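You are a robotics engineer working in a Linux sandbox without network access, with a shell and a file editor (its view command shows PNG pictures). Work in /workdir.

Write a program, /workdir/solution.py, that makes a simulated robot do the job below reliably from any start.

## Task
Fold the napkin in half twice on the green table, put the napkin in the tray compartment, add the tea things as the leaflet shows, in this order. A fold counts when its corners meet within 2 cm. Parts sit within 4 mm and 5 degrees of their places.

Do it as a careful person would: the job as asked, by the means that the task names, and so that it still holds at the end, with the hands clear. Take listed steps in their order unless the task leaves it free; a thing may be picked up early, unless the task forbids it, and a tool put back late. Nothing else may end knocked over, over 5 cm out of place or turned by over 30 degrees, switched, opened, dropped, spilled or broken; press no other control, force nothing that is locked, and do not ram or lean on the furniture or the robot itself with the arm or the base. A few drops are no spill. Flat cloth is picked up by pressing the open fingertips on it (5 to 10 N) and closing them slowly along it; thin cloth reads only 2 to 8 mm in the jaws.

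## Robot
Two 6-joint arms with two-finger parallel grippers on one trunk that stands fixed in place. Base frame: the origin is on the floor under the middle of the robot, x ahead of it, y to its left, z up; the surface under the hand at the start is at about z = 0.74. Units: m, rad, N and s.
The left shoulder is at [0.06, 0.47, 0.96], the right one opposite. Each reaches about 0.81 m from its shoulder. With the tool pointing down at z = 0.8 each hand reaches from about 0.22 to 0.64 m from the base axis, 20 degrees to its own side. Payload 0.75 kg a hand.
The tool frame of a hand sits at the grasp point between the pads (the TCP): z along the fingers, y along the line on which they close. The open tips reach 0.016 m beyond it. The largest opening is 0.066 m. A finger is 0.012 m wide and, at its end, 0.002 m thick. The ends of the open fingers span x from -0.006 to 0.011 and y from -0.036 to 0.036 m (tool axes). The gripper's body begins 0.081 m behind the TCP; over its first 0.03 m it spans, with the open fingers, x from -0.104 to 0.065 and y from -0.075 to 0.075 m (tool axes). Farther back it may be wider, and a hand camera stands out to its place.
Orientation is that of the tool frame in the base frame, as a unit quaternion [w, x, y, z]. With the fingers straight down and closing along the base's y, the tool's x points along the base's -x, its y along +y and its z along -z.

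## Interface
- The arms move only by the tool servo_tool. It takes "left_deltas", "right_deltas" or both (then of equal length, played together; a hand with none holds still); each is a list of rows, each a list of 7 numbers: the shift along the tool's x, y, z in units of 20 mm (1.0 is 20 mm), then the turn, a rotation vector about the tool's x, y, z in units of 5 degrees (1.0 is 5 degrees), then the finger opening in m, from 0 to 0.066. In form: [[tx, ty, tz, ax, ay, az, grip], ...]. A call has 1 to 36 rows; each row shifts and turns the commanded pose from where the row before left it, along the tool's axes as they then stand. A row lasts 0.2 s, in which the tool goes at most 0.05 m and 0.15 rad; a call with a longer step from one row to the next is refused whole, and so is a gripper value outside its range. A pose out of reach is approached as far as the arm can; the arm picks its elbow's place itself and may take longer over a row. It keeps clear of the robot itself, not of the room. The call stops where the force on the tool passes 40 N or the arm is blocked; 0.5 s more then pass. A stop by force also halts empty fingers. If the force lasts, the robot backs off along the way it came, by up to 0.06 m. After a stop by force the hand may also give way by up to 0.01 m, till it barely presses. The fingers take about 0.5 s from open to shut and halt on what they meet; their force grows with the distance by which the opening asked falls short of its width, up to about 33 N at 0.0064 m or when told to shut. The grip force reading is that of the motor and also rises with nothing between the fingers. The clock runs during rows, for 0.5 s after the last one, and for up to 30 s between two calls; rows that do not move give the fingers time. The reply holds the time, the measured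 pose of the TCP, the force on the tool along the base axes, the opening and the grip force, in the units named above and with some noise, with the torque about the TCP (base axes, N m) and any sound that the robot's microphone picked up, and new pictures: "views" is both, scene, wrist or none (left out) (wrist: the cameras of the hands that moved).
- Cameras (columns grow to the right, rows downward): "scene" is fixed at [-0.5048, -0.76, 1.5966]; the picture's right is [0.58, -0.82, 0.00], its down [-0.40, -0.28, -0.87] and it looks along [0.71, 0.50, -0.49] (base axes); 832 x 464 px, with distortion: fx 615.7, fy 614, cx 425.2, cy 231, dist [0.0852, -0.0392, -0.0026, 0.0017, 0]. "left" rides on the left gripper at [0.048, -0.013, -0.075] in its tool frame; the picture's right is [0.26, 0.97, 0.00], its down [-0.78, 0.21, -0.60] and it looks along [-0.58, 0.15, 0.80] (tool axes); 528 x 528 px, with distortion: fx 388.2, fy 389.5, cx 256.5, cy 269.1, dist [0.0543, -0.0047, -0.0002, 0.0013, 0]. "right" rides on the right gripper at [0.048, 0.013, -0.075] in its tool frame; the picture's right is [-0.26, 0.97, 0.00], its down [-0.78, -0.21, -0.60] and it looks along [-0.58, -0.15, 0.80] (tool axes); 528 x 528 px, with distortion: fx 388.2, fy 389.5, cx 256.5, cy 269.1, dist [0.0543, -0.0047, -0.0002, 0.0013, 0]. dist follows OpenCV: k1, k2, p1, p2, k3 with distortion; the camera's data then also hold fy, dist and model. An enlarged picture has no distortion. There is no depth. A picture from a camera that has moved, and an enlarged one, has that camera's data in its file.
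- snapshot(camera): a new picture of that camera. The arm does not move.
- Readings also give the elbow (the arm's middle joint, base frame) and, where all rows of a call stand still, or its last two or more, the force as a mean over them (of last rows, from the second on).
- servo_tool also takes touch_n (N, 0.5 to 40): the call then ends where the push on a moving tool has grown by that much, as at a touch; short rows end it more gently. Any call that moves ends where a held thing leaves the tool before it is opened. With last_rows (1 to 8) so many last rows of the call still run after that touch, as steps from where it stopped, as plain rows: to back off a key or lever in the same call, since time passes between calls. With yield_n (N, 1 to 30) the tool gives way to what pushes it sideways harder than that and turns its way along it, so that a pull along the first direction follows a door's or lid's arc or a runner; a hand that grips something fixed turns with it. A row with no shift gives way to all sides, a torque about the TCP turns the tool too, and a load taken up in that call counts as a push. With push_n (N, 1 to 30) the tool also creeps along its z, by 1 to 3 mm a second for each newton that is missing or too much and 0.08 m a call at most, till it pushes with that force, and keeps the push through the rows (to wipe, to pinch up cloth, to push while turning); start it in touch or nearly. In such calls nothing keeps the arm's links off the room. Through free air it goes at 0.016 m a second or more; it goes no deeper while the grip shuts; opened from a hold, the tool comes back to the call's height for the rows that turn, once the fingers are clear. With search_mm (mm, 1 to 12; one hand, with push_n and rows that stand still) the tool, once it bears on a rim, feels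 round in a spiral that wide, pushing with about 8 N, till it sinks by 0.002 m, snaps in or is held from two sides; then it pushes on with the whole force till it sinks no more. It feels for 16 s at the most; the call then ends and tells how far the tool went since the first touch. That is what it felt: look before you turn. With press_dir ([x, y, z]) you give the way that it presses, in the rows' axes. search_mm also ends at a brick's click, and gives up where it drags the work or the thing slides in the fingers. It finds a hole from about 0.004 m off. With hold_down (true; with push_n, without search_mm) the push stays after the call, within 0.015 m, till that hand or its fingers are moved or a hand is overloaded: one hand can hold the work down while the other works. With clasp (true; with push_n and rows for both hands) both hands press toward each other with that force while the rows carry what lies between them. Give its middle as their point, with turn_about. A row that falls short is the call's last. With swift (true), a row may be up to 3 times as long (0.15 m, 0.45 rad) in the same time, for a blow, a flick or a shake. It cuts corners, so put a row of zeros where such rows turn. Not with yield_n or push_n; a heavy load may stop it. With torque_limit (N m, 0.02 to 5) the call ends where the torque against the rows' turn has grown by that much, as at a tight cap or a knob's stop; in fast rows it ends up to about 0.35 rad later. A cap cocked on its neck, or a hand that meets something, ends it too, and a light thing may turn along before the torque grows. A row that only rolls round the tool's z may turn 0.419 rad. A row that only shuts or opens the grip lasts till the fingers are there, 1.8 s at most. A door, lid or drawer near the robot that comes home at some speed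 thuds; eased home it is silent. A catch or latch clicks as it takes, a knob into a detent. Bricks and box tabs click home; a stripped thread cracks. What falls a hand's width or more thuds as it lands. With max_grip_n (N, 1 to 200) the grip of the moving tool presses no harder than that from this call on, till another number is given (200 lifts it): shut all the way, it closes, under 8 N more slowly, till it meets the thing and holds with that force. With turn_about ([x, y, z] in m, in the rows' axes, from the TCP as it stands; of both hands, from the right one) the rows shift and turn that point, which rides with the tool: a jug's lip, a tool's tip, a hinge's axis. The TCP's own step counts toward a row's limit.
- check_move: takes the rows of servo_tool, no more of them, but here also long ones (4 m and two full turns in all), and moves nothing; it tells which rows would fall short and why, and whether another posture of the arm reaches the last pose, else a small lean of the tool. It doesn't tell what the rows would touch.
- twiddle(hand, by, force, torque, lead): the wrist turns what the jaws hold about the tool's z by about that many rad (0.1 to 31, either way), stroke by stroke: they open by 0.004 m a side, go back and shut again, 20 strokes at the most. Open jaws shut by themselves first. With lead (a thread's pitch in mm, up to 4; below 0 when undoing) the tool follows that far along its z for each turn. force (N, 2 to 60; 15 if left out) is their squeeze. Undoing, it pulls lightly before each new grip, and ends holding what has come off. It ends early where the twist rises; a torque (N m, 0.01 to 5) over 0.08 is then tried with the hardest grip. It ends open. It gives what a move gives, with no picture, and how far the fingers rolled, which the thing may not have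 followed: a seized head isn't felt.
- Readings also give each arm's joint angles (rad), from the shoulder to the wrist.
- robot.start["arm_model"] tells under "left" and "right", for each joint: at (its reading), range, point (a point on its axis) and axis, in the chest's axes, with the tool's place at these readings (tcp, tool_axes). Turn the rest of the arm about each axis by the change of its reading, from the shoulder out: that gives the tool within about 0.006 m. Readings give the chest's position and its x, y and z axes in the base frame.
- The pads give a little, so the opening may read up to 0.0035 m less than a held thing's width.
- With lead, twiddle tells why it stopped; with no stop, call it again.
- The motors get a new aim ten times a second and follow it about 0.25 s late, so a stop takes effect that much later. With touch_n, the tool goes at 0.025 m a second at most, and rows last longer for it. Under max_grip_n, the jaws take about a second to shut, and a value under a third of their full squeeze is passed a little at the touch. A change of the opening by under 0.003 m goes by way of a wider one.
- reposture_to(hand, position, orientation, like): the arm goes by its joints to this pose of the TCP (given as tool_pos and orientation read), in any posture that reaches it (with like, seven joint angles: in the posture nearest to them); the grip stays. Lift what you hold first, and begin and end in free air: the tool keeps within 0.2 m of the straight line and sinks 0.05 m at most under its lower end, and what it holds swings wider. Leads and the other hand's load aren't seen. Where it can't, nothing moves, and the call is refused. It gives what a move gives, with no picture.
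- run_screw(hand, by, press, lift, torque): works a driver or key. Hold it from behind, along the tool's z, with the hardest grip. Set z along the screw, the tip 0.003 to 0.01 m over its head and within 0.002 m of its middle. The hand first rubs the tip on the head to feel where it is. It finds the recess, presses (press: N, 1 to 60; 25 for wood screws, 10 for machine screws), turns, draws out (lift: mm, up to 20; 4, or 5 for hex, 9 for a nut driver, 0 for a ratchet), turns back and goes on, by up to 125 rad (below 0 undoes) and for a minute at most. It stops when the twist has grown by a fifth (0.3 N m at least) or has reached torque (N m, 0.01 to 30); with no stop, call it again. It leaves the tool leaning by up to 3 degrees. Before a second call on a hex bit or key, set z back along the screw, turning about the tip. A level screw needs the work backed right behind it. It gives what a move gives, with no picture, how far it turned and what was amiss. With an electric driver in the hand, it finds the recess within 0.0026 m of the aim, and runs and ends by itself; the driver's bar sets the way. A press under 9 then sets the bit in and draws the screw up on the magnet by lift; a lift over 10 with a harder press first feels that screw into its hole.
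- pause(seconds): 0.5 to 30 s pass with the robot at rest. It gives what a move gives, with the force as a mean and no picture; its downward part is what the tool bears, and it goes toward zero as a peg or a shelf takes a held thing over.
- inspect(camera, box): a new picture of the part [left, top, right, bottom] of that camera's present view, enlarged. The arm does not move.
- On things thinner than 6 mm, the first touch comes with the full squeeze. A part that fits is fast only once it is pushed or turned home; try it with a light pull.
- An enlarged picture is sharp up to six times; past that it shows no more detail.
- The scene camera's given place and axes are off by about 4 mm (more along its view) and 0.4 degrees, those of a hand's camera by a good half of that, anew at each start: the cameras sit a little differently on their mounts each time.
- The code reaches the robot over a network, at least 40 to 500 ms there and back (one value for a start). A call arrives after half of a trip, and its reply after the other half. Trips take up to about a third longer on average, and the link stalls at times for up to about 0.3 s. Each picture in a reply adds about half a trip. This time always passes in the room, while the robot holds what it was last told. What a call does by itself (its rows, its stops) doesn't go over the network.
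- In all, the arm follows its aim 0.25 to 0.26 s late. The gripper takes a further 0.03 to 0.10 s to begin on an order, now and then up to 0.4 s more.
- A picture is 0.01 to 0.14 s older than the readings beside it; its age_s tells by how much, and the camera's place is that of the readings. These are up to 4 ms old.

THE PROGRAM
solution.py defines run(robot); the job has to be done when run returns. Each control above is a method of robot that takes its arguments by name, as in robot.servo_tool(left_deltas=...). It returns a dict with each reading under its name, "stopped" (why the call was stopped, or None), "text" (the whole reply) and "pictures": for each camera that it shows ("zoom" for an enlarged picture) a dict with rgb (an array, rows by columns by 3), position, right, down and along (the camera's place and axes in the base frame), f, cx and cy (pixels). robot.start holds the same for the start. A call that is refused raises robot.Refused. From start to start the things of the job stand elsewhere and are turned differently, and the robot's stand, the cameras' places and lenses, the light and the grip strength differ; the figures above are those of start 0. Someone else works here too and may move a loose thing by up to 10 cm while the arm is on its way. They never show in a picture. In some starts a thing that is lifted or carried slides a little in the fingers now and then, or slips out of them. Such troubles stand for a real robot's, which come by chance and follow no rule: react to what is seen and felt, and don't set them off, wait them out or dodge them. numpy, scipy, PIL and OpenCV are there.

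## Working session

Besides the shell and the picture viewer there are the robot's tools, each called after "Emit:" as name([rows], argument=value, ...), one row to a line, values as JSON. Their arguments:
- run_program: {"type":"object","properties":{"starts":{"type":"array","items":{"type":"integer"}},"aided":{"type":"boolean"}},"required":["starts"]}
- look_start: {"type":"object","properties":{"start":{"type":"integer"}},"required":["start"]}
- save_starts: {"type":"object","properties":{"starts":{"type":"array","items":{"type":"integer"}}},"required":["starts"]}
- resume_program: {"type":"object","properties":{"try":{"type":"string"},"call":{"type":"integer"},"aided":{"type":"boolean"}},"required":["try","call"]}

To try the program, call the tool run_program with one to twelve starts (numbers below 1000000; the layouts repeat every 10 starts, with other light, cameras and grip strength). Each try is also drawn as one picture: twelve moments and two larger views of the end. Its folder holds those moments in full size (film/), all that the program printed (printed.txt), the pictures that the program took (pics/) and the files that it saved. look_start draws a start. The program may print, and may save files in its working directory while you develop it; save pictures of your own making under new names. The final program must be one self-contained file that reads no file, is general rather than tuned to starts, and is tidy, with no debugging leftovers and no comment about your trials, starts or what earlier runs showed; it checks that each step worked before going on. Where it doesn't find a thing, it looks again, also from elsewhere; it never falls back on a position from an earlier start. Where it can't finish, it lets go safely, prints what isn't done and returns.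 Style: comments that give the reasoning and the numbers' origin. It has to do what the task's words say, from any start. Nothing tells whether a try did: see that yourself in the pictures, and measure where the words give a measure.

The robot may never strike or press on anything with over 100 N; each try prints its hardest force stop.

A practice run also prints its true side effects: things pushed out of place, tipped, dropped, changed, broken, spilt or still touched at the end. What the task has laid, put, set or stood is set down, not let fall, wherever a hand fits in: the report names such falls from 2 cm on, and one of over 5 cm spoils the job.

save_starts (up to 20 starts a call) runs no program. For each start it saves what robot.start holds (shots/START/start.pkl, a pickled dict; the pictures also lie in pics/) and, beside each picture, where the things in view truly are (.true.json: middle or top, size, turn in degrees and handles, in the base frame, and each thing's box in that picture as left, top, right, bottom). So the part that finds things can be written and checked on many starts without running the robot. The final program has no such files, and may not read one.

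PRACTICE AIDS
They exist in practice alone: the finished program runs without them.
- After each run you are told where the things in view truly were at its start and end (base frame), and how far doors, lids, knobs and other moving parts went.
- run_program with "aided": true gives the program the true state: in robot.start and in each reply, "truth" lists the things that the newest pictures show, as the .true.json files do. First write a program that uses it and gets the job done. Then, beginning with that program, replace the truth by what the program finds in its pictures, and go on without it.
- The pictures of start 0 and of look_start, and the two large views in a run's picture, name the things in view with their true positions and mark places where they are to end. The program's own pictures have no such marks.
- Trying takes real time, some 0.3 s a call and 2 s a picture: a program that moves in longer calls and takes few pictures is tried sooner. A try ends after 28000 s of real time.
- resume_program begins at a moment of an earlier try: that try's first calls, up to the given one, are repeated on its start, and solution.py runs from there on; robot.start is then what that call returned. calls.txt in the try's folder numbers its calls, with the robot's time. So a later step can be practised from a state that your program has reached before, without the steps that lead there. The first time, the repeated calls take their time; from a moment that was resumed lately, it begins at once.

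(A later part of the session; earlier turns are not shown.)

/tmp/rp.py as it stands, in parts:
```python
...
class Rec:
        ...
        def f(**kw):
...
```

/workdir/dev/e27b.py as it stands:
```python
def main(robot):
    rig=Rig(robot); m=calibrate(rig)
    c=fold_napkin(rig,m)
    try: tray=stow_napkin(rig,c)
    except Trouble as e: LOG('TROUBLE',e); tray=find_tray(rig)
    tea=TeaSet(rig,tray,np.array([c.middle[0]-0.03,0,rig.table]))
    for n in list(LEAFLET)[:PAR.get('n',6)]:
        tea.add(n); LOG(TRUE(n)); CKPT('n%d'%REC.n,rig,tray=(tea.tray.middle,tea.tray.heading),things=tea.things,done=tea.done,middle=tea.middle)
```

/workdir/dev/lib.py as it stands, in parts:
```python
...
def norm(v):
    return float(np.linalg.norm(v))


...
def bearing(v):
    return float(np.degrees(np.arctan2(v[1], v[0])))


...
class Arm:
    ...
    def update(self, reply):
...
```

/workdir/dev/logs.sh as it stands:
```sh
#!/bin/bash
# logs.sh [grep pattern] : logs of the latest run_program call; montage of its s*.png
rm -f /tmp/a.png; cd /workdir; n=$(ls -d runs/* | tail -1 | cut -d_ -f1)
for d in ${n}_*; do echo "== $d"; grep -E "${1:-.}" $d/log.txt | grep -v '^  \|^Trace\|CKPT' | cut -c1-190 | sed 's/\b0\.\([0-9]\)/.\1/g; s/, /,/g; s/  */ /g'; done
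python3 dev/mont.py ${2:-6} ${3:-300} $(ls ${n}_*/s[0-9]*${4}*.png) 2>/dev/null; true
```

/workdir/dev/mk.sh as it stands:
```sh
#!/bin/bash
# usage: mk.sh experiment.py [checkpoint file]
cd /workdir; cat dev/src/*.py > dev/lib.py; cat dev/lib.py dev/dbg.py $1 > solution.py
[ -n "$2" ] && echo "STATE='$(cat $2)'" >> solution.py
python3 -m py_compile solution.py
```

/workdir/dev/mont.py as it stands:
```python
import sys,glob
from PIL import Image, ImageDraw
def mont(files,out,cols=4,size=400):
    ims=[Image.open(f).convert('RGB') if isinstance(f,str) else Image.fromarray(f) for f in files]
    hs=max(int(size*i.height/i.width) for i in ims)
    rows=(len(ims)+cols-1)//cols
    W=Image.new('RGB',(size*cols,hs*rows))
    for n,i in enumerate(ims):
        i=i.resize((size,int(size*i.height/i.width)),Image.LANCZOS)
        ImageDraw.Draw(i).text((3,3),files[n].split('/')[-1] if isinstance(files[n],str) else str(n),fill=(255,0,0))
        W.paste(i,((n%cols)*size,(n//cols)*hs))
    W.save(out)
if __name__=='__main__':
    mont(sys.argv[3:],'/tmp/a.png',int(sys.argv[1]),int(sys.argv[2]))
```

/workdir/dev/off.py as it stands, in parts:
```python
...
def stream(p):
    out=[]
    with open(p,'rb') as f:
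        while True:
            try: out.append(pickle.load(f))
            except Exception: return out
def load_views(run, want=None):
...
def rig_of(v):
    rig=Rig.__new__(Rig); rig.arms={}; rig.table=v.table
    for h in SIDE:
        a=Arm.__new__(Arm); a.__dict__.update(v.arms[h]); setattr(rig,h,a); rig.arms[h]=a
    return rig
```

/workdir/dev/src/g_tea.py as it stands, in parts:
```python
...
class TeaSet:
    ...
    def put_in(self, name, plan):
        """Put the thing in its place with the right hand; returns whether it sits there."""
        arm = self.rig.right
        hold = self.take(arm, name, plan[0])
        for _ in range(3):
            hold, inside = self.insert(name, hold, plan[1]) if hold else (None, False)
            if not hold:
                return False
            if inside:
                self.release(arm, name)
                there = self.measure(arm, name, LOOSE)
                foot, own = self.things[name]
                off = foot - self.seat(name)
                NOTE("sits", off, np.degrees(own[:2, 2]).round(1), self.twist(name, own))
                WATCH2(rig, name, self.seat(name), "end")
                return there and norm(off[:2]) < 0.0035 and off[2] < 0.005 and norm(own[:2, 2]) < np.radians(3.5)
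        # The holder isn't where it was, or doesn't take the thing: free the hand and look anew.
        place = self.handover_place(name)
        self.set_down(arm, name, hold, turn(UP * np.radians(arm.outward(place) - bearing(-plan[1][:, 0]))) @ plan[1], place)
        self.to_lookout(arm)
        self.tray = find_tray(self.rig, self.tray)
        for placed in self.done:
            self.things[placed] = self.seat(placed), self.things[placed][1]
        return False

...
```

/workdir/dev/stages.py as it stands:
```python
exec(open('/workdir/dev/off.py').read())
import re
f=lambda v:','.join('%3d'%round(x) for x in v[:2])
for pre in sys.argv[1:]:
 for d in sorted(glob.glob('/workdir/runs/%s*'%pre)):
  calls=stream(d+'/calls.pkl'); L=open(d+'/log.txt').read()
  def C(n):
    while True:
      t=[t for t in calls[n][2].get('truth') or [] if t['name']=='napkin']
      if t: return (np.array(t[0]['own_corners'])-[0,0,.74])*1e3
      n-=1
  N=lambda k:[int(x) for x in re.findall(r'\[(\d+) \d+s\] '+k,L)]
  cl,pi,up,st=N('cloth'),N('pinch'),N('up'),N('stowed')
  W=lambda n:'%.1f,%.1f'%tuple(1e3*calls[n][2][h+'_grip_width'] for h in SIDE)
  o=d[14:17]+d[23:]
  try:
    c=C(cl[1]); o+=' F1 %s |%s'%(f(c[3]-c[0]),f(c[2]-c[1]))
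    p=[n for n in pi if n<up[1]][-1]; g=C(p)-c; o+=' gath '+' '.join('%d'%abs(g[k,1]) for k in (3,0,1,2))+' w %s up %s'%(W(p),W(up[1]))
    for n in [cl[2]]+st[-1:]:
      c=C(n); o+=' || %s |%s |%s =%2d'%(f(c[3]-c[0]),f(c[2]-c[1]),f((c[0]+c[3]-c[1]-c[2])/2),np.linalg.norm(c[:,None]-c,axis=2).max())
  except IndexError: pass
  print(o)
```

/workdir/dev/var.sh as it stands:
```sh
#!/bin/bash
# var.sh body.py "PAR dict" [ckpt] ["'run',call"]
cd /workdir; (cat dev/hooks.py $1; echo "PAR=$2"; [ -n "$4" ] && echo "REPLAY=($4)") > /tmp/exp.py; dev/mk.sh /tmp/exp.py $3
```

```bash
cd /workdir; sed -i 's/WATCH2(rig, name, self.seat(name), "end")/WATCH2(self.rig, name, self.seat(name), "end")/' dev/src/g_tea.py; dev/var.sh dev/e27b.py "dict(watch=0)"; python3 -m pyflakes solution.py 2>&1 | head -3; python3 - <<'E'
import ast,builtins,symtable
src=open('/workdir/solution.py').read()
top=symtable.symtable(src,'s','exec'); G={s.get_name() for s in top.get_symbols() if s.is_assigned() or s.is_imported() or s.is_namespace()}|set(dir(builtins))
def walk(t):
    for s in t.get_symbols():
        if s.is_global() and s.is_referenced() and s.get_name() not in G: print('undefined',s.get_name(),t.get_name())
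    for c in t.get_children(): walk(c)
walk(top)
E
```

```text
python3.13: No module named pyflakes
undefined REPLAY __init__
```

Emit:
run_program(starts=[30,31,32,33,34,35,36,38], aided=true)

```text
start 30: the program ran to its end; ended at 508 s after 253 calls; force stops 0; side effects: none; picture: runs/050_start30/film.png
truly, at the start (base frame, m): napkin middle [0.474, 0.04, 0.74], its own corners [[0.306, 0.191, 0.74], [0.323, -0.128, 0.74], [0.642, -0.112, 0.74], [0.625, 0.208, 0.74]], 100% lying open; green table top [0.614, 0.0, 0.74], turned -90.0 degrees; tray compartment top [0.418, -0.315, 0.746], turned -90.0 degrees; pink tea beaker middle [0.648, 0.395, 0.785], turned -105.0 degrees; steel tea strainer middle [0.472, 0.388, 0.773], turned -102.0 degrees; panda lid middle [0.336, 0.433, 0.759], turned -76.0 degrees; green tea caddy middle [0.578, 0.281, 0.771], turned -62.0 degrees; yellow sugar pot middle [0.427, 0.282, 0.766], turned -114.0 degrees; yellow sugar lid middle [0.343, 0.269, 0.755], turned -60.0 degrees; bamboo tea tray middle [0.466, -0.315, 0.752], turned -90.0 degrees
truly, at the end (base frame, m): napkin middle [0.404, -0.316, 0.749], its own corners [[0.463, -0.227, 0.747], [0.46, -0.236, 0.747], [0.467, -0.234, 0.746], [0.473, -0.236, 0.747]], 22% lying open; green table top [0.614, 0.0, 0.74], turned -90.0 degrees; tray compartment top [0.417, -0.315, 0.746], turned -90.0 degrees; pink tea beaker middle [0.583, -0.233, 0.791], turned 180.0 degrees; steel tea strainer middle [0.581, -0.234, 0.819], turned -179.0 degrees; panda lid middle [0.58, -0.234, 0.864], turned -90.0 degrees; green tea caddy middle [0.582, -0.318, 0.777], turned -138.0 degrees; yellow sugar pot middle [0.427, 0.282, 0.766], turned -114.0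 degrees; yellow sugar lid middle [0.343, 0.269, 0.755], turned -60.0 degrees; bamboo tea tray middle [0.465, -0.315, 0.752], turned -90.0 degrees
le "solution.py", line 1337, in survey
    raise Trouble(f"the {wanted} was not found standing")
<run_path>.Trouble: the caddy was not found standing

start 31: the program ran to its end; ended at 552 s after 260 calls; force stops 1, the hardest at 40 N; side effects: none; picture: runs/050_start31/film.png
truly, at the start (base frame, m): napkin middle [0.474, 0.04, 0.74], its own corners [[0.306, 0.191, 0.74], [0.323, -0.128, 0.74], [0.642, -0.112, 0.74], [0.625, 0.208, 0.74]], 100% lying open; green table top [0.614, 0.0, 0.74], turned -90.0 degrees; tray compartment top [0.418, -0.315, 0.746], turned -90.0 degrees; pink tea beaker middle [0.69, 0.318, 0.785], turned -56.0 degrees; steel tea strainer middle [0.537, 0.449, 0.773], turned -92.0 degrees; panda lid middle [0.315, 0.407, 0.759], turned -72.0 degrees; green tea caddy middle [0.692, 0.175, 0.771], turned -94.0 degrees; yellow sugar pot middle [0.556, 0.322, 0.766], turned -77.0 degrees; yellow sugar lid middle [0.475, 0.317, 0.755], turned -106.0 degrees; pink sticker tin middle [0.384, 1.035, 0.748], turned -6.0 degrees
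truly, at the end (base frame, m): napkin middle [0.405, -0.315, 0.749], its own corners [[0.472, -0.234, 0.748], [0.476, -0.242, 0.747], [0.47, -0.233, 0.746], [0.48, -0.244, 0.748]], 22% lying open; green table top [0.614, 0.0, 0.74], turned -90.0 degrees; tray compartment top [0.417, -0.316, 0.746], turned -90.0 degrees; pink tea beaker middle [0.582, -0.235, 0.791], turned -131.0 degrees; steel tea strainer middle [0.581, -0.237, 0.819], turned 176.0 degrees; panda lid middle [0.58, -0.237, 0.864], turned -89.0 degrees; green tea caddy middle [0.583, -0.32, 0.777], turned -154.0 degrees; yellow sugar pot middle [0.556, 0.322, 0.766], turned -77.0 degrees; yellow sugar lid middle [0.475, 0.317, 0.755], turned -106.0 degrees; bamboo tea tray middle [0.465, -0.317, 0.752], turned -90.0 degrees
le "solution.py", line 1337, in survey
    raise Trouble(f"the {wanted} was not found standing")
<run_path>.Trouble: the caddy was not found standing

start 32: the program ran to its end; ended at 423 s after 225 calls; force stops 0; side effects: none; picture: runs/050_start32/film.png
truly, at the start (base frame, m): napkin middle [0.474, 0.04, 0.74], its own corners [[0.306, 0.191, 0.74], [0.323, -0.128, 0.74], [0.642, -0.111, 0.74], [0.625, 0.208, 0.74]], 100% lying open; green table top [0.614, 0.0, 0.74], turned -90.0 degrees; tray compartment top [0.418, -0.315, 0.746], turned -90.0 degrees; pink tea beaker middle [0.648, 0.398, 0.785], turned -102.0 degrees; steel tea strainer middle [0.431, 0.388, 0.773], turned -56.0 degrees; panda lid middle [0.322, 0.419, 0.759], turned -69.0 degrees; green tea caddy middle [0.679, 0.177, 0.771], turned -85.0 degrees; yellow sugar pot middle [0.558, 0.32, 0.766], turned -127.0 degrees; yellow sugar lid middle [0.328, 0.297, 0.755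], turned -123.0 degrees; bamboo tea tray middle [0.466, -0.315, 0.752], turned -90.0 degrees
truly, at the end (base frame, m): napkin middle [0.406, -0.315, 0.749], its own corners [[0.469, -0.231, 0.747], [0.469, -0.231, 0.747], [0.471, -0.236, 0.746], [0.471, -0.24, 0.748]], 20% lying open; green table top [0.614, 0.0, 0.74], turned -90.0 degrees; tray compartment top [0.417, -0.315, 0.746], turned -90.0 degrees; pink tea beaker middle [0.584, -0.231, 0.791], turned -169.0 degrees; steel tea strainer middle [0.583, -0.232, 0.819], turned -131.0 degrees; panda lid middle [0.584, -0.231, 0.864], turned -96.0 degrees; green tea caddy middle [0.583, -0.317, 0.777], turned -129.0 degrees; yellow sugar pot middle [0.558, 0.32, 0.766], turned -127.0 degrees; yellow sugar lid middle [0.328, 0.297, 0.755], turned -123.0 degrees; bamboo tea tray middle [0.465, -0.315, 0.752], turned -90.0 degrees
le "solution.py", line 1337, in survey
    raise Trouble(f"the {wanted} was not found standing")
<run_path>.Trouble: the caddy was not found standing

start 33: the program ran to its end; ended at 462 s after 243 calls; force stops 0; side effects: none; picture: runs/050_start33/film.png
truly, at the start (base frame, m): napkin middle [0.474, 0.04, 0.74], its own corners [[0.306, 0.191, 0.74], [0.323, -0.128, 0.74], [0.642, -0.112, 0.74], [0.625, 0.208, 0.74]], 100% lying open; green table top [0.614, 0.0, 0.74], turned -90.0 degrees; tray compartment top [0.418, -0.315, 0.746], turned -90.0 degrees; pink tea beaker middle [0.556, 0.407, 0.785], turned -96.0 degrees; steel tea strainer middle [0.455, 0.405, 0.773], turned -81.0 degrees; panda lid middle [0.361, 0.439, 0.759], turned -78.0 degrees; green tea caddy middle [0.702, 0.286, 0.771], turned -100.0 degrees; yellow sugar pot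 middle [0.455, 0.327, 0.766], turned -74.0 degrees; yellow sugar lid middle [0.329, 0.306, 0.755], turned -61.0 degrees; bamboo tea tray middle [0.466, -0.315, 0.752], turned -90.0 degrees
truly, at the end (base frame, m): napkin middle [0.408, -0.321, 0.749], its own corners [[0.466, -0.23, 0.749], [0.474, -0.244, 0.747], [0.47, -0.244, 0.746], [0.471, -0.242, 0.748]], 20% lying open; green table top [0.614, 0.0, 0.74], turned -90.0 degrees; tray compartment top [0.416, -0.316, 0.746], turned -90.0 degrees; pink tea beaker middle [0.583, -0.233, 0.791], turned -176.0 degrees; steel tea strainer middle [0.583, -0.235, 0.819], turned -159.0 degrees; panda lid middle [0.585, -0.235, 0.864], turned -91.0 degrees; green tea caddy middle [0.582, -0.32, 0.777], turned -158.0 degrees; yellow sugar pot middle [0.455, 0.327, 0.766], turned -74.0 degrees; yellow sugar lid middle [0.329, 0.306, 0.755], turned -61.0 degrees; bamboo tea tray middle [0.464, -0.316, 0.752], turned -90.0 degrees
le "solution.py", line 1337, in survey
    raise Trouble(f"the {wanted} was not found standing")
<run_path>.Trouble: the caddy was not found standing

start 34: the program ran to its end; ended at 407 s after 221 calls; force stops 0; side effects: none; picture: runs/050_start34/film.png
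truly, at the start (base frame, m): napkin middle [0.474, 0.04, 0.74], its own corners [[0.306, 0.191, 0.74], [0.323, -0.128, 0.74], [0.642, -0.111, 0.74], [0.625, 0.208, 0.74]], 100% lying open; green table top [0.614, 0.0, 0.74], turned -90.0 degrees; tray compartment top [0.418, -0.315, 0.746], turned -90.0 degrees; pink tea beaker middle [0.71, 0.293, 0.785], turned -128.0 degrees; steel tea strainer middle [0.466, 0.376, 0.773], turned -95.0 degrees; panda lid middle [0.333, 0.383, 0.759], turned -76.0 degrees; green tea caddy middle [0.618, 0.297, 0.771], turned -114.0 degrees; yellow sugar pot middle [0.497, 0.294, 0.766], turned -117.0 degrees; yellow sugar lid middle [0.408, 0.267, 0.755], turned -85.0 degrees; bamboo tea tray middle [0.466, -0.315, 0.752], turned -90.0 degrees; pink sticker tin middle [0.384, 1.035, 0.748], turned -6.0 degrees
truly, at the end (base frame, m): napkin middle [0.405, -0.32, 0.749], its own corners [[0.466, -0.236, 0.747], [0.474, -0.244, 0.747], [0.468, -0.237, 0.746], [0.469, -0.242, 0.748]], 20% lying open; green table top [0.614, 0.0, 0.74], turned -90.0 degrees; tray compartment top [0.418, -0.315, 0.746], turned -90.0 degrees; pink tea beaker middle [0.583, -0.234, 0.791], turned 152.0 degrees; steel tea strainer middle [0.582, -0.236, 0.819], turned -174.0 degrees; panda lid middle [0.582, -0.237, 0.864], turned -90.0 degrees; green tea caddy middle [0.584, -0.319, 0.777], turned -160.0 degrees; yellow sugar pot middle [0.497, 0.294, 0.766], turned -117.0 degrees; yellow sugar lid middle [0.408, 0.267, 0.755], turned -85.0 degrees; bamboo tea tray middle [0.466, -0.315, 0.752], turned -90.0 degrees
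le "solution.py", line 1337, in survey
    raise Trouble(f"the {wanted} was not found standing")
<run_path>.Trouble: the caddy was not found standing

start 35: the program ran to its end; ended at 444 s after 233 calls; force stops 0; side effects: none; picture: runs/050_start35/film.png
truly, at the start (base frame, m): napkin middle [0.474, 0.04, 0.74], its own corners [[0.306, 0.191, 0.74], [0.323, -0.128, 0.74], [0.642, -0.111, 0.74], [0.625, 0.208, 0.74]], 100% lying open; green table top [0.614, 0.0, 0.74], turned -90.0 degrees; tray compartment top [0.418, -0.315, 0.746], turned -90.0 degrees; pink tea beaker middle [0.688, 0.424, 0.785], turned -65.0 degrees; steel tea strainer middle [0.447, 0.383, 0.773], turned -95.0 degrees; panda lid middle [0.341, 0.453, 0.759], turned -100.0 degrees; green tea caddy middle [0.634, 0.325, 0.771], turned -69.0 degrees; yellow sugar pot middle [0.551, 0.292, 0.766], turned -106.0 degrees; yellow sugar lid middle [0.313, 0.313, 0.755], turned -55.0 degrees; bamboo tea tray middle [0.466, -0.315, 0.752], turned -90.0 degrees; pink sticker tin middle [0.384, 1.035, 0.748], turned -6.0 degrees
truly, at the end (base frame, m): napkin middle [0.403, -0.314, 0.749], its own corners [[0.459, -0.225, 0.75], [0.466, -0.23, 0.747], [0.468, -0.232, 0.746], [0.468, -0.238, 0.747]], 22% lying open; green table top [0.614, 0.0, 0.74], turned -90.0 degrees; tray compartment top [0.418, -0.316, 0.746], turned -90.0 degrees; pink tea beaker middle [0.584, -0.235, 0.791], turned -153.0 degrees; steel tea strainer middle [0.583, -0.234, 0.819], turned -169.0 degrees; panda lid middle [0.584, -0.234, 0.864], turned -90.0 degrees; green tea caddy middle [0.584, -0.319, 0.777], turned -129.0 degrees; yellow sugar pot middle [0.551, 0.292, 0.766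], turned -106.0 degrees; yellow sugar lid middle [0.313, 0.313, 0.755], turned -55.0 degrees; bamboo tea tray middle [0.466, -0.316, 0.752], turned -90.0 degrees
le "solution.py", line 1337, in survey
    raise Trouble(f"the {wanted} was not found standing")
<run_path>.Trouble: the caddy was not found standing

start 36: the program ran to its end; ended at 312 s after 152 calls; force stops 0; side effects: none; picture: runs/050_start36/film.png
truly, at the start (base frame, m): napkin middle [0.474, 0.04, 0.74], its own corners [[0.306, 0.191, 0.74], [0.323, -0.128, 0.74], [0.642, -0.112, 0.74], [0.625, 0.208, 0.74]], 100% lying open; green table top [0.614, 0.0, 0.74], turned -90.0 degrees; tray compartment top [0.418, -0.315, 0.746], turned -90.0 degrees; pink tea beaker middle [0.613, 0.382, 0.785], turned -85.0 degrees; steel tea strainer middle [0.499, 0.394, 0.773], turned -53.0 degrees; panda lid middle [0.314, 0.399, 0.759], turned -66.0 degrees; green tea caddy middle [0.637, 0.272, 0.771], turned -109.0 degrees; yellow sugar pot middle [0.549, 0.305, 0.766], turned -92.0 degrees; yellow sugar lid middle [0.319, 0.262, 0.755], turned -98.0 degrees; bamboo tea tray middle [0.466, -0.315, 0.752], turned -90.0 degrees
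truly, at the end (base frame, m): napkin middle [0.406, -0.323, 0.749], its own corners [[0.468, -0.239, 0.747], [0.46, -0.229, 0.749], [0.478, -0.245, 0.746], [0.469, -0.248, 0.748]], 22% lying open; green table top [0.614, 0.0, 0.74], turned -90.0 degrees; tray compartment top [0.418, -0.315, 0.746], turned -90.0 degrees; pink tea beaker middle [0.584, -0.232, 0.791], turned -162.0 degrees; steel tea strainer middle [0.42, -0.049, 0.766], turned -116.0 degrees; panda lid middle [0.314, 0.399, 0.759], turned -66.0 degrees; green tea caddy middle [0.637, 0.272, 0.771], turned -109.0 degrees; yellow sugar pot middle [0.549, 0.305, 0.766], turned -92.0 degrees; yellow sugar lid middle [0.319, 0.262, 0.755], turned -98.0 degrees; bamboo tea tray middle [0.466, -0.315, 0.752], turned -90.0 degrees
"solution.py", line 1337, in survey
    raise Trouble(f"the {wanted} was not found standing")
<run_path>.Trouble: the strainer was not found standing

start 38: the program ran to its end; ended at 306 s after 167 calls; force stops 1, the hardest at 40 N; side effects: tea lid is still touched; picture: runs/050_start38/film.png
truly, at the start (base frame, m): napkin middle [0.524, 0.04, 0.74], its own corners [[0.356, 0.191, 0.74], [0.373, -0.128, 0.74], [0.692, -0.111, 0.74], [0.675, 0.208, 0.74]], 100% lying open; green table top [0.664, 0.0, 0.74], turned -90.0 degrees; tray compartment top [0.468, -0.315, 0.746], turned -90.0 degrees; pink tea beaker middle [0.713, 0.335, 0.785], turned -111.0 degrees; steel tea strainer middle [0.618, 0.33, 0.773], turned -75.0 degrees; panda lid middle [0.39, 0.447, 0.759], turned -68.0 degrees; green tea caddy middle [0.643, 0.245, 0.771], turned -85.0 degrees; yellow sugar pot middle [0.53, 0.33, 0.766], turned -115.0 degrees; yellow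 sugar lid middle [0.438, 0.332, 0.755], turned -86.0 degrees; bamboo tea tray middle [0.516, -0.315, 0.752], turned -90.0 degrees
truly, at the end (base frame, m): napkin middle [0.459, -0.334, 0.75], its own corners [[0.516, -0.243, 0.747], [0.519, -0.25, 0.747], [0.513, -0.247, 0.747], [0.519, -0.253, 0.749]], 21% lying open; green table top [0.664, 0.0, 0.74], turned -90.0 degrees; tray compartment top [0.468, -0.315, 0.746], turned -90.0 degrees; pink tea beaker middle [0.634, -0.233, 0.791], turned 174.0 degrees; steel tea strainer middle [0.635, -0.233, 0.819], turned -145.0 degrees; panda lid middle [0.438, 0.365, 0.761], turned 18.0 degrees; green tea caddy middle [0.643, 0.245, 0.771], turned -85.0 degrees; yellow sugar pot middle [0.53, 0.33, 0.766], turned -115.0 degrees; yellow sugar lid middle [0.472, 0.33, 0.755], turned -108.0 degrees; bamboo tea tray middle [0.516, -0.315, 0.752], turned -90.0 degrees; tea tray leaflet middle [0.825, -0.258, 0.873], turned -90.0 degrees
^
Refused: row 1 steps farther than a row can; nothing moved
```

```bash
cd /workdir; python3 dev/stages.py 050; dev/logs.sh 'STOP|SOUND|Trouble|TROUBLE|Error|real time' | cut -c1-170
```

```text
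05030 F1   4, -1 |  5, -1 gath 46 40 34 34 w 2.1,2.2 up 2.1,2.2 ||  12,-12 | 10, -2 |  3,  4 =16 ||  10, -9 |  7,  2 |  4,  4 =13
05031 F1   5, -3 | -1, -3 gath 42 40 35 33 w 2.4,2.2 up 2.4,2.2 ||   6, -8 | -2,  2 | -2,  3 =10 ||   8,-10 | -6,  8 |  3, -1 =14
05032 F1  -1, -3 | -8, -4 gath 33 35 32 33 w 2.2,2.3 up 2.2,2.3 ||  -2, -4 |  0, -4 | -2,  0 = 5 ||   2, -9 |  2, -4 |  0, -2 = 9
05033 F1   3, -6 |-10, -8 gath 32 33 39 36 w 2.5,2.2 up 2.5,2.2 ||   7,-12 |-11,  4 |  0,  7 =17 ||   6,-12 | -4,  0 | -3,  8 =16
05034 F1   4, -3 | -3, -3 gath 45 45 39 33 w 2.1,2.1 up 2.1,2.1 ||   3, -6 | -3,  3 | -4,  2 = 9 ||   3, -6 | -5,  8 | -4,  1 =11
05035 F1   0, -2 | -3, -1 gath 43 37 35 34 w 2.1,2.4 up 2.1,2.2 ||   7,-13 |  2, -4 | -4,  2 =15 ||   9,-13 |  2, -2 | -2,  0 =16
05036 F1  -4,  1 |  1,  1 gath 38 35 34 35 w 2.2,1.9 up 2.2,1.9 ||  -4, -4 | 17,-15 |  0, -4 =22 ||   1, -9 | 18,-16 |  0, -6 =24
05038 F1  -3, -1 | -5, -1 gath 39 36 36 35 w 2.1,2.4 up 2.1,2.2 ||   1, -8 | -5, -2 |  0,  4 = 9 ||   3,-10 | -6,  3 |  2,  0 =10
== runs/050_start30
<run_path>.Trouble: the caddy was not found standing
[253 508s] real time 1931.100329399109 cpu 31.330169584
== runs/050_start31
[80 175s] STOPPED stopped in row 3 (right hand): the force on the tool passed its limit at 40 N (the readings are from after the stop); the commanded pose is now the meas
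<run_path>.Trouble: the caddy was not found standing
[260 552s] real time 2147.372445821762 cpu 32.149811165
== runs/050_start32
<run_path>.Trouble: the caddy was not found standing
[225 423s] real time 1638.6360840797424 cpu 29.068581191
== runs/050_start33
[95 191s] STOPPED stopped in row 11 (left hand): the held thing left the tool; the commanded pose is now the measured one
<run_path>.Trouble: the caddy was not found standing
[243 462s] real time 1971.246656179428 cpu 32.026711258
== runs/050_start34
<run_path>.Trouble: the caddy was not found standing
[221 407s] real time 1795.8513057231903 cpu 28.463070292
== runs/050_start35
<run_path>.Trouble: the caddy was not found standing
[233 444s] real time 1727.9753994941711 cpu 31.042024418
== runs/050_start36
[130 263s] STOPPED stopped in row 12 (right hand): the held thing left the tool; the commanded pose is now the measured one
<run_path>.Trouble: the strainer was not found standing
[152 312s] real time 1320.9115829467773 cpu 23.102835266
== runs/050_start38
[166 306s] STOPPED stopped in row 4 (left hand): the force on the tool passed its limit at 40 N (the readings are from after the stop); the commanded pose is now the meas
[166 306s] real time 1645.7114689350128 cpu 24.183362163
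```

```bash
cd /workdir; f(){ awk -F'[[ ]' -v a=$2 -v b=$3 '$2>=a && $2<=b' runs/$1/log.txt | grep -v CKPT | cut -c1-150 | sed 's/\b0\.\([0-9]\)/.\1/g; s/, /,/g; s/  */ /g'; }; declare -f f > dev/f.sh; f 050_start38 146 170; echo; f 050_start33 88 112; echo; f 050_start36 124 134;  echo; f 050_start32 143 178; sed -n '128,132p' runs/050_start36/calls.txt | cut -c1-200
```

```text
[146 265s] hold strainer [-.0023 -.0009 .0043] [ .5 -2.7 -.2] .8557 .8072
[146 265s] seat strainer [ .0006 .0003 -0. ] .5 .8696
[147 268s] over [-.0004 .0004 .0016]
[149 273s] in [ .0031 -0. -.0011] [10.2 4.5 13.5]
[152 276s] measure strainer [-.0011 -.0007 .0009] [-.2 -0. ] .7292 .7143
[152 276s] sits [ .002 -.0007 -.0002] [-.2 -0. ] .0
[152 276s] T strainer [119,82,67] tilt 0 yaw -145.0 tray [.516,-.315] -90.0
[153 276s] survey ['panda lid']
[155 280s] survey []
[155 280s] plan right panda lid inf None
[155 280s] plan left panda lid 6.9024 [(86,5),(-115,5)]
[157 286s] measure panda lid [ .0004 -.0003 .0006] [-0. -0.] 1.0 1.0
[160 291s] gripped .0226 31.4 [-.0013 .001 -.0001]
[162 294s] hold panda lid [-.0002 .0004 .0002] [ .1 -.3 -0. ] .6667 1.0
[166 306s] STOPPED stopped in row 4 (left hand): the force on the tool passed its limit at 40 N (the readings are from after the stop); the commanded 
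[166 306s] set [.0831 .3597 .0006]
[166 306s] Traceback (most recent call last):
[166 306s] real time 1645.7114689350128 cpu 24.183362163

[88 177s] survey []
[88 177s] plan right beaker inf None
[88 177s] plan left beaker 1.2865 [(-7,5),(-52,5)]
[90 181s] measure beaker [-.0013 .0001 .0003] [-0. -0.] 1.0 .913
[94 188s] gripped .0594 27.4 [-.0006 -0. -.0012]
[95 191s] STOPPED stopped in row 11 (left hand): the held thing left the tool; the commanded pose is now the measured one
[98 202s] survey ['strainer']
[100 206s] survey ['strainer']
[102 209s] survey []
[102 209s] plan right beaker inf None
[102 209s] plan left beaker 1.0966 [(-12,5),(-57,5)]
[104 211s] measure beaker [-.0009 -.0002 .0003] [0. 0.] .9348 .8992
[107 216s] gripped .0594 26.8 [-.001 -.0009 -.0025]
[109 222s] hold beaker [-.0005 .001 .0002] [-.4 -.6 0. ] .7609 .7905
[111 226s] set [ .0019 .0012 -.0012]

[126 254s] measure strainer [-.0007 -.0017 .0003] [-0. -0.] 1.0 .7381
[129 260s] gripped .0567 32.8 [ .0009 -.0007 -.0006]
[130 263s] STOPPED stopped in row 12 (right hand): the held thing left the tool; the commanded pose is now the measured one
[132 269s] survey ['strainer']
[134 273s] survey ['strainer']

[144 277s] in [-.0001 -.0011 -.0005] [-6.3 -2.8 6.8]
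[147 280s] measure strainer [-.0009 -0. .0013] [.1 .2] .8537 .8
[147 280s] sits [-.0009 -.0011 .0008] [.1 .2] .0
[147 280s] T strainer [118,83,67] tilt 0 yaw -131.0 tray [.465,-.315] -90.0
[148 280s] survey []
[148 280s] plan right panda lid inf None
[148 280s] plan left panda lid 2.0326 [(-26,5),(-48,5)]
[150 284s] measure panda lid [-.0001 -.0005 .0004] [-0. -0.] 1.0 1.0
[153 290s] gripped .0221 32.8 [ .0004 -.0009 -.0007]
[155 295s] hold panda lid [ .0004 -0. -.0004] [ .6 .4 -0. ] .65 1.0
[157 298s] set [ .0006 -.002 -.0003]
[159 302s] plan right panda lid 4.5586 [(29,5),(30,5)]
[162 308s] measure panda lid [.0004 .0006 .0002] [0. 0.] 1.0 1.0
[166 314s] gripped .0225 32.7 [ .0003 -.0005 -.001 ]
[168 320s] hold panda lid [ .0005 .0006 -.0003] [ .2 -0. -0. ] .641 1.0
[168 320s] seat panda lid [ .0001 0. -0. ] .3737 .8919
[170 324s] over [-.0008 .0001 -.0004]
[172 328s] in [ .0021 .0017 -.0003] [15.2 7. 12.8]
[175 331s] measure panda lid [-.0009 -.0006 .0006] [.2 0. ] .6875 1.0
[175 331s] sits [.0012 .0011 .0004] [.2 0. ] 6.9987
[175 331s] T panda lid [119,84,112] tilt 0 yaw -96.0 tray [.465,-.315] -90.0
[176 331s] survey []
[176 331s] plan right caddy inf None
[176 331s] plan left caddy 7.144 [(-25,35),(-55,35)]
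[178 335s] measure caddy [ .0004 -.0005 -.0005] [-0. -0.] .7959 .8205
128 257.7 s servo_tool
129 259.9 s servo_tool
130 263.3 s servo_tool
131 269.3 s servo_tool
132 269.6 s snapshot
```

```bash
cd /workdir; cat > /tmp/t6.py <<'E'
exec(open('/workdir/dev/off.py').read())
def tr(run,name,a,b):
    C=stream('/workdir/runs/%s/calls.pkl'%run); last=None
    for n in range(a,b):
        t=[t for t in C[n][2].get('truth') or [] if t['name']==name]
        if t:
            x=(t[0]['centre'],t[0]['yaw'],t[0]['tilt'])
            if x!=last: print(n,*x,end=' ; ')
            last=x
    print(); return C
C=tr('050_start36','steel tea strainer',126,152); print(C[130][2]['text'][:700]); print(np.array(C[130][1]['right_deltas'])[:14,:3].round(2).tolist())
C=tr('050_start33','pink tea beaker',90,104); print(C[95][2]['text'][:300])
tr('050_start32','panda lid',148,177)
V=load_views('/workdir/runs/050_start36',lambda d:d['n']>131)
W=load_views('/workdir/runs/050_start32',lambda d:d['n'] in (162,168,175))
F=sorted(glob.glob('/workdir/runs/050_start32/f[0-9]*.jpg'))[-6:]
mont([np.clip(v.rgb,0,255).astype(np.uint8) for v in V[1:5]+V[6:8]+W]+F,'/tmp/a.png',5,380)
E
python3 /tmp/t6.py
```

```text
126 [0.341, 0.001, 0.773] -97.0 0 ; 129 [0.342, 0.001, 0.773] -97.0 0 ; 130 [0.42, -0.049, 0.766] -116.0 81 ; 
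clock: 263.3
left_tool_pos: [0.3569, 0.2691, 1.0457]
left_orientation: [-0.142, 0.015, 0.989, -0.029]
left_force: [2.2, -1.2, 2.8]
left_torque: [0.13, 0.01, 0.0]
left_grip_width: 0.066
left_grip_force: 0.0
left_joint angles: [0.494, 0.141, 0.0, 1.468, 0.185, 1.759, 0.476]
left_elbow: [0.1492, 0.4219, 1.249]
right_tool_pos: [0.4119, -0.0775, 0.9122]
right_orientation: [0.066, -0.423, 0.903, 0.038]
right_force: [-10.7, -10.8, -2.1]
right_torque: [0.2, -0.17, -0.03]
right_grip_width: 0.049
right_grip_force: 0.0
right_joint angles: [0.833, 0.546, 0.0, 1.279, 0.021, 1.166, -0.052]
right_elbow: [0.199, -0.317, 1.185]
right joints allow a turn about the tool's z of: [2.967, -2.967]
chest position: 
[[-0.6, 0.03, -2.2], [-0.11, 0.0, -0.99], [-0.11, 0.0, -0.99], [-0.11, 0.01, -0.99], [-0.11, 0.01, -0.99], [0.46, -1.17, 0.08], [0.32, -1.14, -0.09], [0.28, -1.15, -0.09], [0.24, -1.15, -0.09], [0.21, -1.16, -0.08], [0.17, -1.16, -0.08], [0.13, -1.18, -0.08], [0.09, -1.18, -0.08], [0.06, -1.18, -0.07]]
90 [0.556, 0.407, 0.785] -96.0 0 ; 94 [0.555, 0.407, 0.785] -96.0 0 ; 95 [0.538, 0.369, 0.785] -100.0 0 ; 
clock: 190.9
left_tool_pos: [0.5003, 0.2966, 0.8899]
left_orientation: [0.057, 0.164, 0.985, -0.001]
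left_force: [-12.0, 5.8, -3.2]
left_torque: [-0.18, -0.29, 0.01]
left_grip_width: 0.0508
left_grip_force: 0.1
left_joint angles: [0.384, 0.421, 0.0, 1.567, -0.026, 1.042, 0.066]
left_elbow: [0.2241, 
148 [0.322, 0.419, 0.759] -69.0 0 ; 154 [0.343, 0.003, 0.775] -91.0 1 ; 156 [0.341, -0.001, 0.76] -91.0 1 ; 157 [0.342, -0.002, 0.759] -91.0 0 ; 158 [0.343, -0.002, 0.759] -91.0 0 ; 166 [0.343, -0.003, 0.76] -91.0 0 ; 167 [0.612, -0.296, 0.89] -92.0 9 ; 169 [0.584, -0.231, 0.882] -96.0 7 ; 170 [0.583, -0.233, 0.881] -96.0 6 ; 171 [0.584, -0.232, 0.865] -96.0 1 ; 172 [0.585, -0.231, 0.864] -96.0 0 ; 173 [0.584, -0.231, 0.864] -96.0 0 ; 
```

View /tmp/a.png

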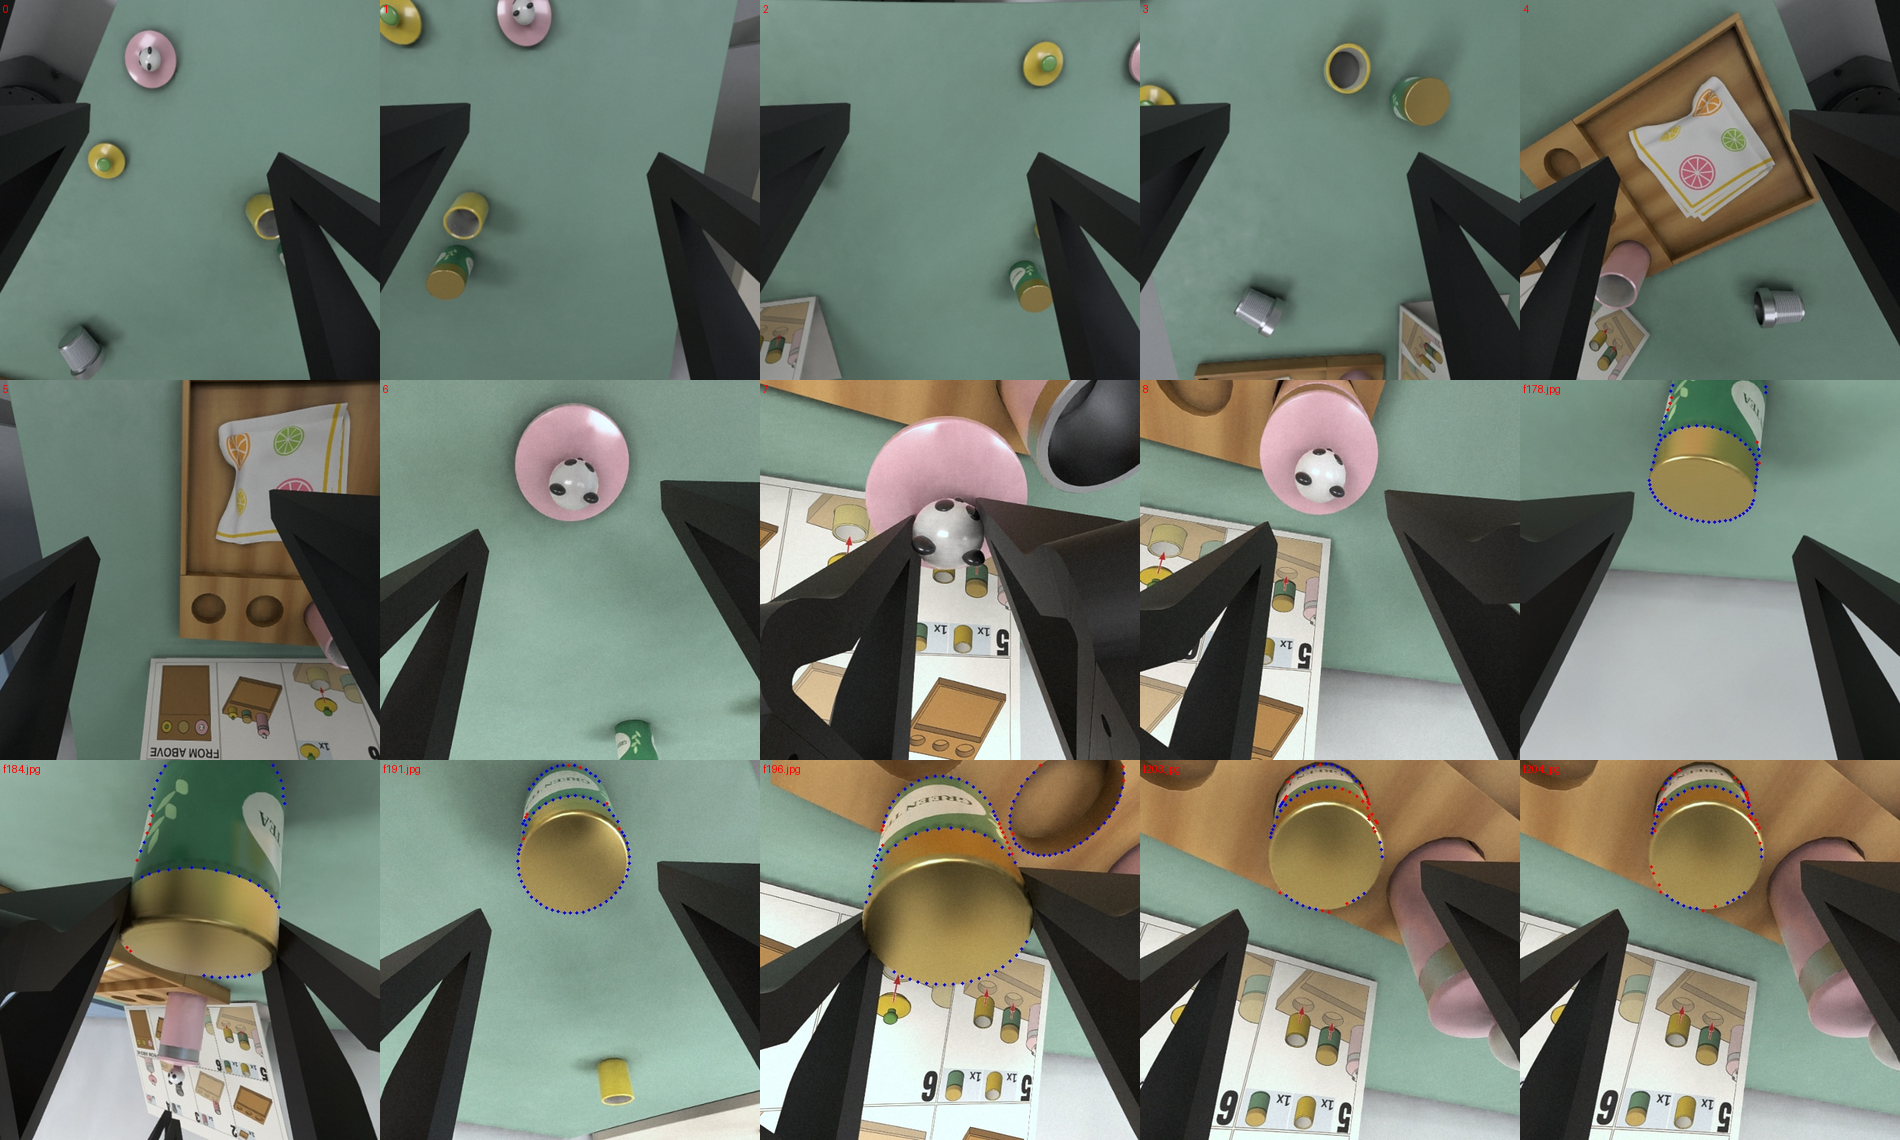

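```bash
cd /workdir; cat > dev/fits.py <<'E'
exec(open('/workdir/dev/off.py').read())
import collections,re
S=collections.defaultdict(list); I=collections.defaultdict(list)
for d in sorted(glob.glob('/workdir/runs/%s*'%sys.argv[1])):
    for n,who,name,pose,spread,others,r in stream(d+'/fits.pkl'):
        k=who if who!='measure' else 'take' if spread[3]<.01 else 'sits'
        S[name,k].append(np.r_[(r[0][0]-pose[0])*1e3,np.degrees(norm(r[0][1][:,2]-pose[1][:,2])),r[1],r[2]])
        if r[2]<.45 or norm(r[0][0]-pose[0])>.006: print(d[-7:],n,k,name,S[name,k][-1].round(1))
    name=''
    for l in open(d+'/log.txt'):
        m=re.match(r'\[\d+ \d+s\] plan \w+ (\D+) [\d]',l)
        if m: name=m[1]
        m=re.match(r'\[\d+ \d+s\] (in|sits|set|over) \[(.*?)\]',l)
        if m: I[m[1],name].append(np.array(m[2].split(),float)*1e3)
for k,x in sorted(S.items()):
    x=np.array(x); print('%-22s n%2d dz %.1f±%.1f tilt max %.1f shown min %.2f fit %.2f..%.2f'%(' '.join(k),len(x),x[:,2].mean(),x[:,2].std(),x[:,3].max(),x[:,4].min(),x[:,5].min(),np.median(x[:,5])))
for k,x in sorted(I.items()): x=np.array(x); print(*k,x.mean(0).round(1),x.std(0).round(1),'max xy %.1f z %.1f'%(np.hypot(x[:,0],x[:,1]).max(),x[:,2].max()))
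E
python3 dev/fits.py 050; grep -h survey runs/050*/log.txt | cut -d' ' -f3- | sort | uniq -c | sort -rn | head; cat > /tmp/t7.py <<'E'
exec(open('/workdir/dev/off.py').read())
C=stream('/workdir/runs/050_start32/calls.pkl'); v=load_views('/workdir/runs/050_start32',lambda d:d['n']==162)[0]; a=rig_of(v).right
for n in (162,166,167,169,170,172,174): a.update(C[n][2]); print(n,round(bearing(a.pose()[1][:,1])-90,1),a.joints.round(2),end=';')
print(a.errors[:6])
E
python3 /tmp/t7.py
```

```text
start30 216 sits caddy [ 0.6  1.4 -0.4  2.1  1.   0.4]
start30 231 sits caddy [ 1.7  2.5 -2.   3.4  1.   0.4]
start30 232 sits caddy [ 1.5  3.2 -1.5  3.9  1.   0.4]
start31 223 sits caddy [ 0.5 -1.2  0.3  1.6  1.   0.4]
start31 238 sits caddy [ 0.6  1.9 -1.   2.5  0.9  0.4]
start31 239 sits caddy [-2.  -1.6 -0.3  2.3  0.9  0.4]
start32 90 take beaker [0. 0. 0. 0. 1. 0.]
start32 203 sits caddy [ 1.9  3.2 -0.5  3.8  1.   0.4]
start32 204 sits caddy [-0.2  1.8 -0.6  2.   0.9  0.4]
start33 221 sits caddy [-0.9 -0.4  0.5  0.9  1.   0.4]
start33 222 sits caddy [-1.2 -0.6  0.7  1.3  1.   0.4]
start34 199 sits caddy [ 2.4  0.2 -1.2  1.9  1.   0.4]
start34 200 sits caddy [ 1.5 -0.2 -1.1  0.8  1.   0.4]
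start35 88 take beaker [0.  0.  0.  0.  0.9 0. ]
start35 211 sits caddy [ 1.5  3.4 -0.4  4.3  1.   0.4]
start35 212 sits caddy [ 1.6  3.  -0.1  3.9  1.   0.4]
start38 134 take strainer [0.  0.  0.  0.  0.9 0. ]
beaker check_hold      n16 dz -0.2±0.9 tilt max 0.9 shown min 0.63 fit 0.77..0.93
beaker find_seat       n 7 dz -0.1±0.1 tilt max 0.0 shown min 0.49 fit 0.76..0.83
beaker sits            n 8 dz 0.3±0.4 tilt max 2.1 shown min 0.78 fit 0.75..0.82
beaker take            n19 dz -0.2±0.6 tilt max 0.0 shown min 0.80 fit 0.00..0.88
caddy check_hold       n17 dz -0.6±1.1 tilt max 5.2 shown min 0.59 fit 0.53..0.78
caddy sits             n26 dz -0.1±1.2 tilt max 4.6 shown min 0.91 fit 0.38..0.45
caddy take             n12 dz -0.5±0.6 tilt max 0.0 shown min 0.70 fit 0.64..0.71
left find_seat         n 8 dz 0.1±0.1 tilt max 0.0 shown min 0.40 fit 0.88..1.00
middle find_seat       n11 dz 0.2±0.2 tilt max 0.0 shown min 0.71 fit 0.89..0.97
panda lid check_hold   n13 dz 0.2±0.7 tilt max 1.0 shown min 0.62 fit 1.00..1.00
panda lid sits         n 6 dz 0.7±0.2 tilt max 0.5 shown min 0.67 fit 0.94..0.98
panda lid take         n13 dz 0.4±0.4 tilt max 0.0 shown min 0.81 fit 0.94..1.00
strainer check_hold    n15 dz -0.7±0.8 tilt max 2.7 shown min 0.86 fit 0.68..0.79
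strainer find_seat     n 6 dz -0.0±0.1 tilt max 0.0 shown min 0.34 fit 0.79..0.86
strainer sits          n 7 dz -0.4±1.2 tilt max 0.5 shown min 0.73 fit 0.64..0.71
strainer take          n17 dz 0.2±0.5 tilt max 0.0 shown min 0.88 fit 0.00..0.78
in beaker [ 1.6  0.9 -0.4] [1.  0.7 0.4] max xy 3.2 z 0.0
in caddy [1.2 0.6 0. ] [2.2 0.8 4.5] max xy 7.9 z 14.2
in panda lid [ 0.3 -0.3 -0.1] [1.3 1.2 0.3] max xy 2.7 z 0.2
in strainer [ 1.  -0.4  0.8] [1.5 1.  1.5] max xy 3.1 z 3.6
over beaker [-0.2  0.  -0.6] [0.4 0.9 1.1] max xy 1.3 z 1.9
over caddy [-0.3 -0.2 -0.2] [0.6 0.3 1.2] max xy 1.5 z 1.8
over panda lid [-0.1 -0.1 -0.2] [0.7 0.6 0.7] max xy 1.2 z 0.6
over strainer [0.1 0.3 0.2] [0.5 0.6 1.2] max xy 1.7 z 1.6
set beaker [ 0.3  0.2 -0.6] [1.  0.9 1. ] max xy 2.2 z 1.1
set caddy [-0.6 -0.1 -0.8] [1.  2.1 0.7] max xy 4.1 z 0.1
set panda lid [12.5 49.5  0.6] [ 28.8 126.6   0.7] max xy 369.2 z 1.6
set strainer [-0.5  1.  -0.8] [0.8 1.  0.8] max xy 3.0 z 0.3
sits beaker [-0.3  0.1 -0.1] [1.3 0.9 0.4] max xy 3.0 z 0.8
sits caddy [ 0.9  1.8 -1.2] [0.9 1.6 0.8] max xy 5.3 z 0.7
sits panda lid [-0.4 -0.4  0.6] [1.2 1.2 0.4] max xy 2.3 z 1.1
sits strainer [-0.7 -0.8  0.4] [1.5 0.3 0.6] max xy 3.2 z 1.5
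     60 survey ['caddy']
     33 survey []
     14 survey ['strainer']
      7 File "solution.py", line 1337, in survey
      7   self.survey()
      3 survey ['panda lid']
      2 survey ['beaker', 'strainer']
      1 survey ['strainer', 'panda lid']Traceback (most recent call last):
  File "/tmp/t7.py", line 3, in <module>
    for n in (162,166,167,169,170,172,174): a.update(C[n][2]); print(n,round(bearing(a.pose()[1][:,1])-90,1),a.joints.round(2),end=';')
                                            ~~~~~~~~^^^^^^^^^
  File "/workdir/dev/src/b_arm.py", line 46, in update
    self.width = float(reply[self.name + "_grip_width"])
                       ~~~~~^^^^^^^^^^^^^^^^^^^^^^^^^^^
KeyError: 'right_grip_width'
```

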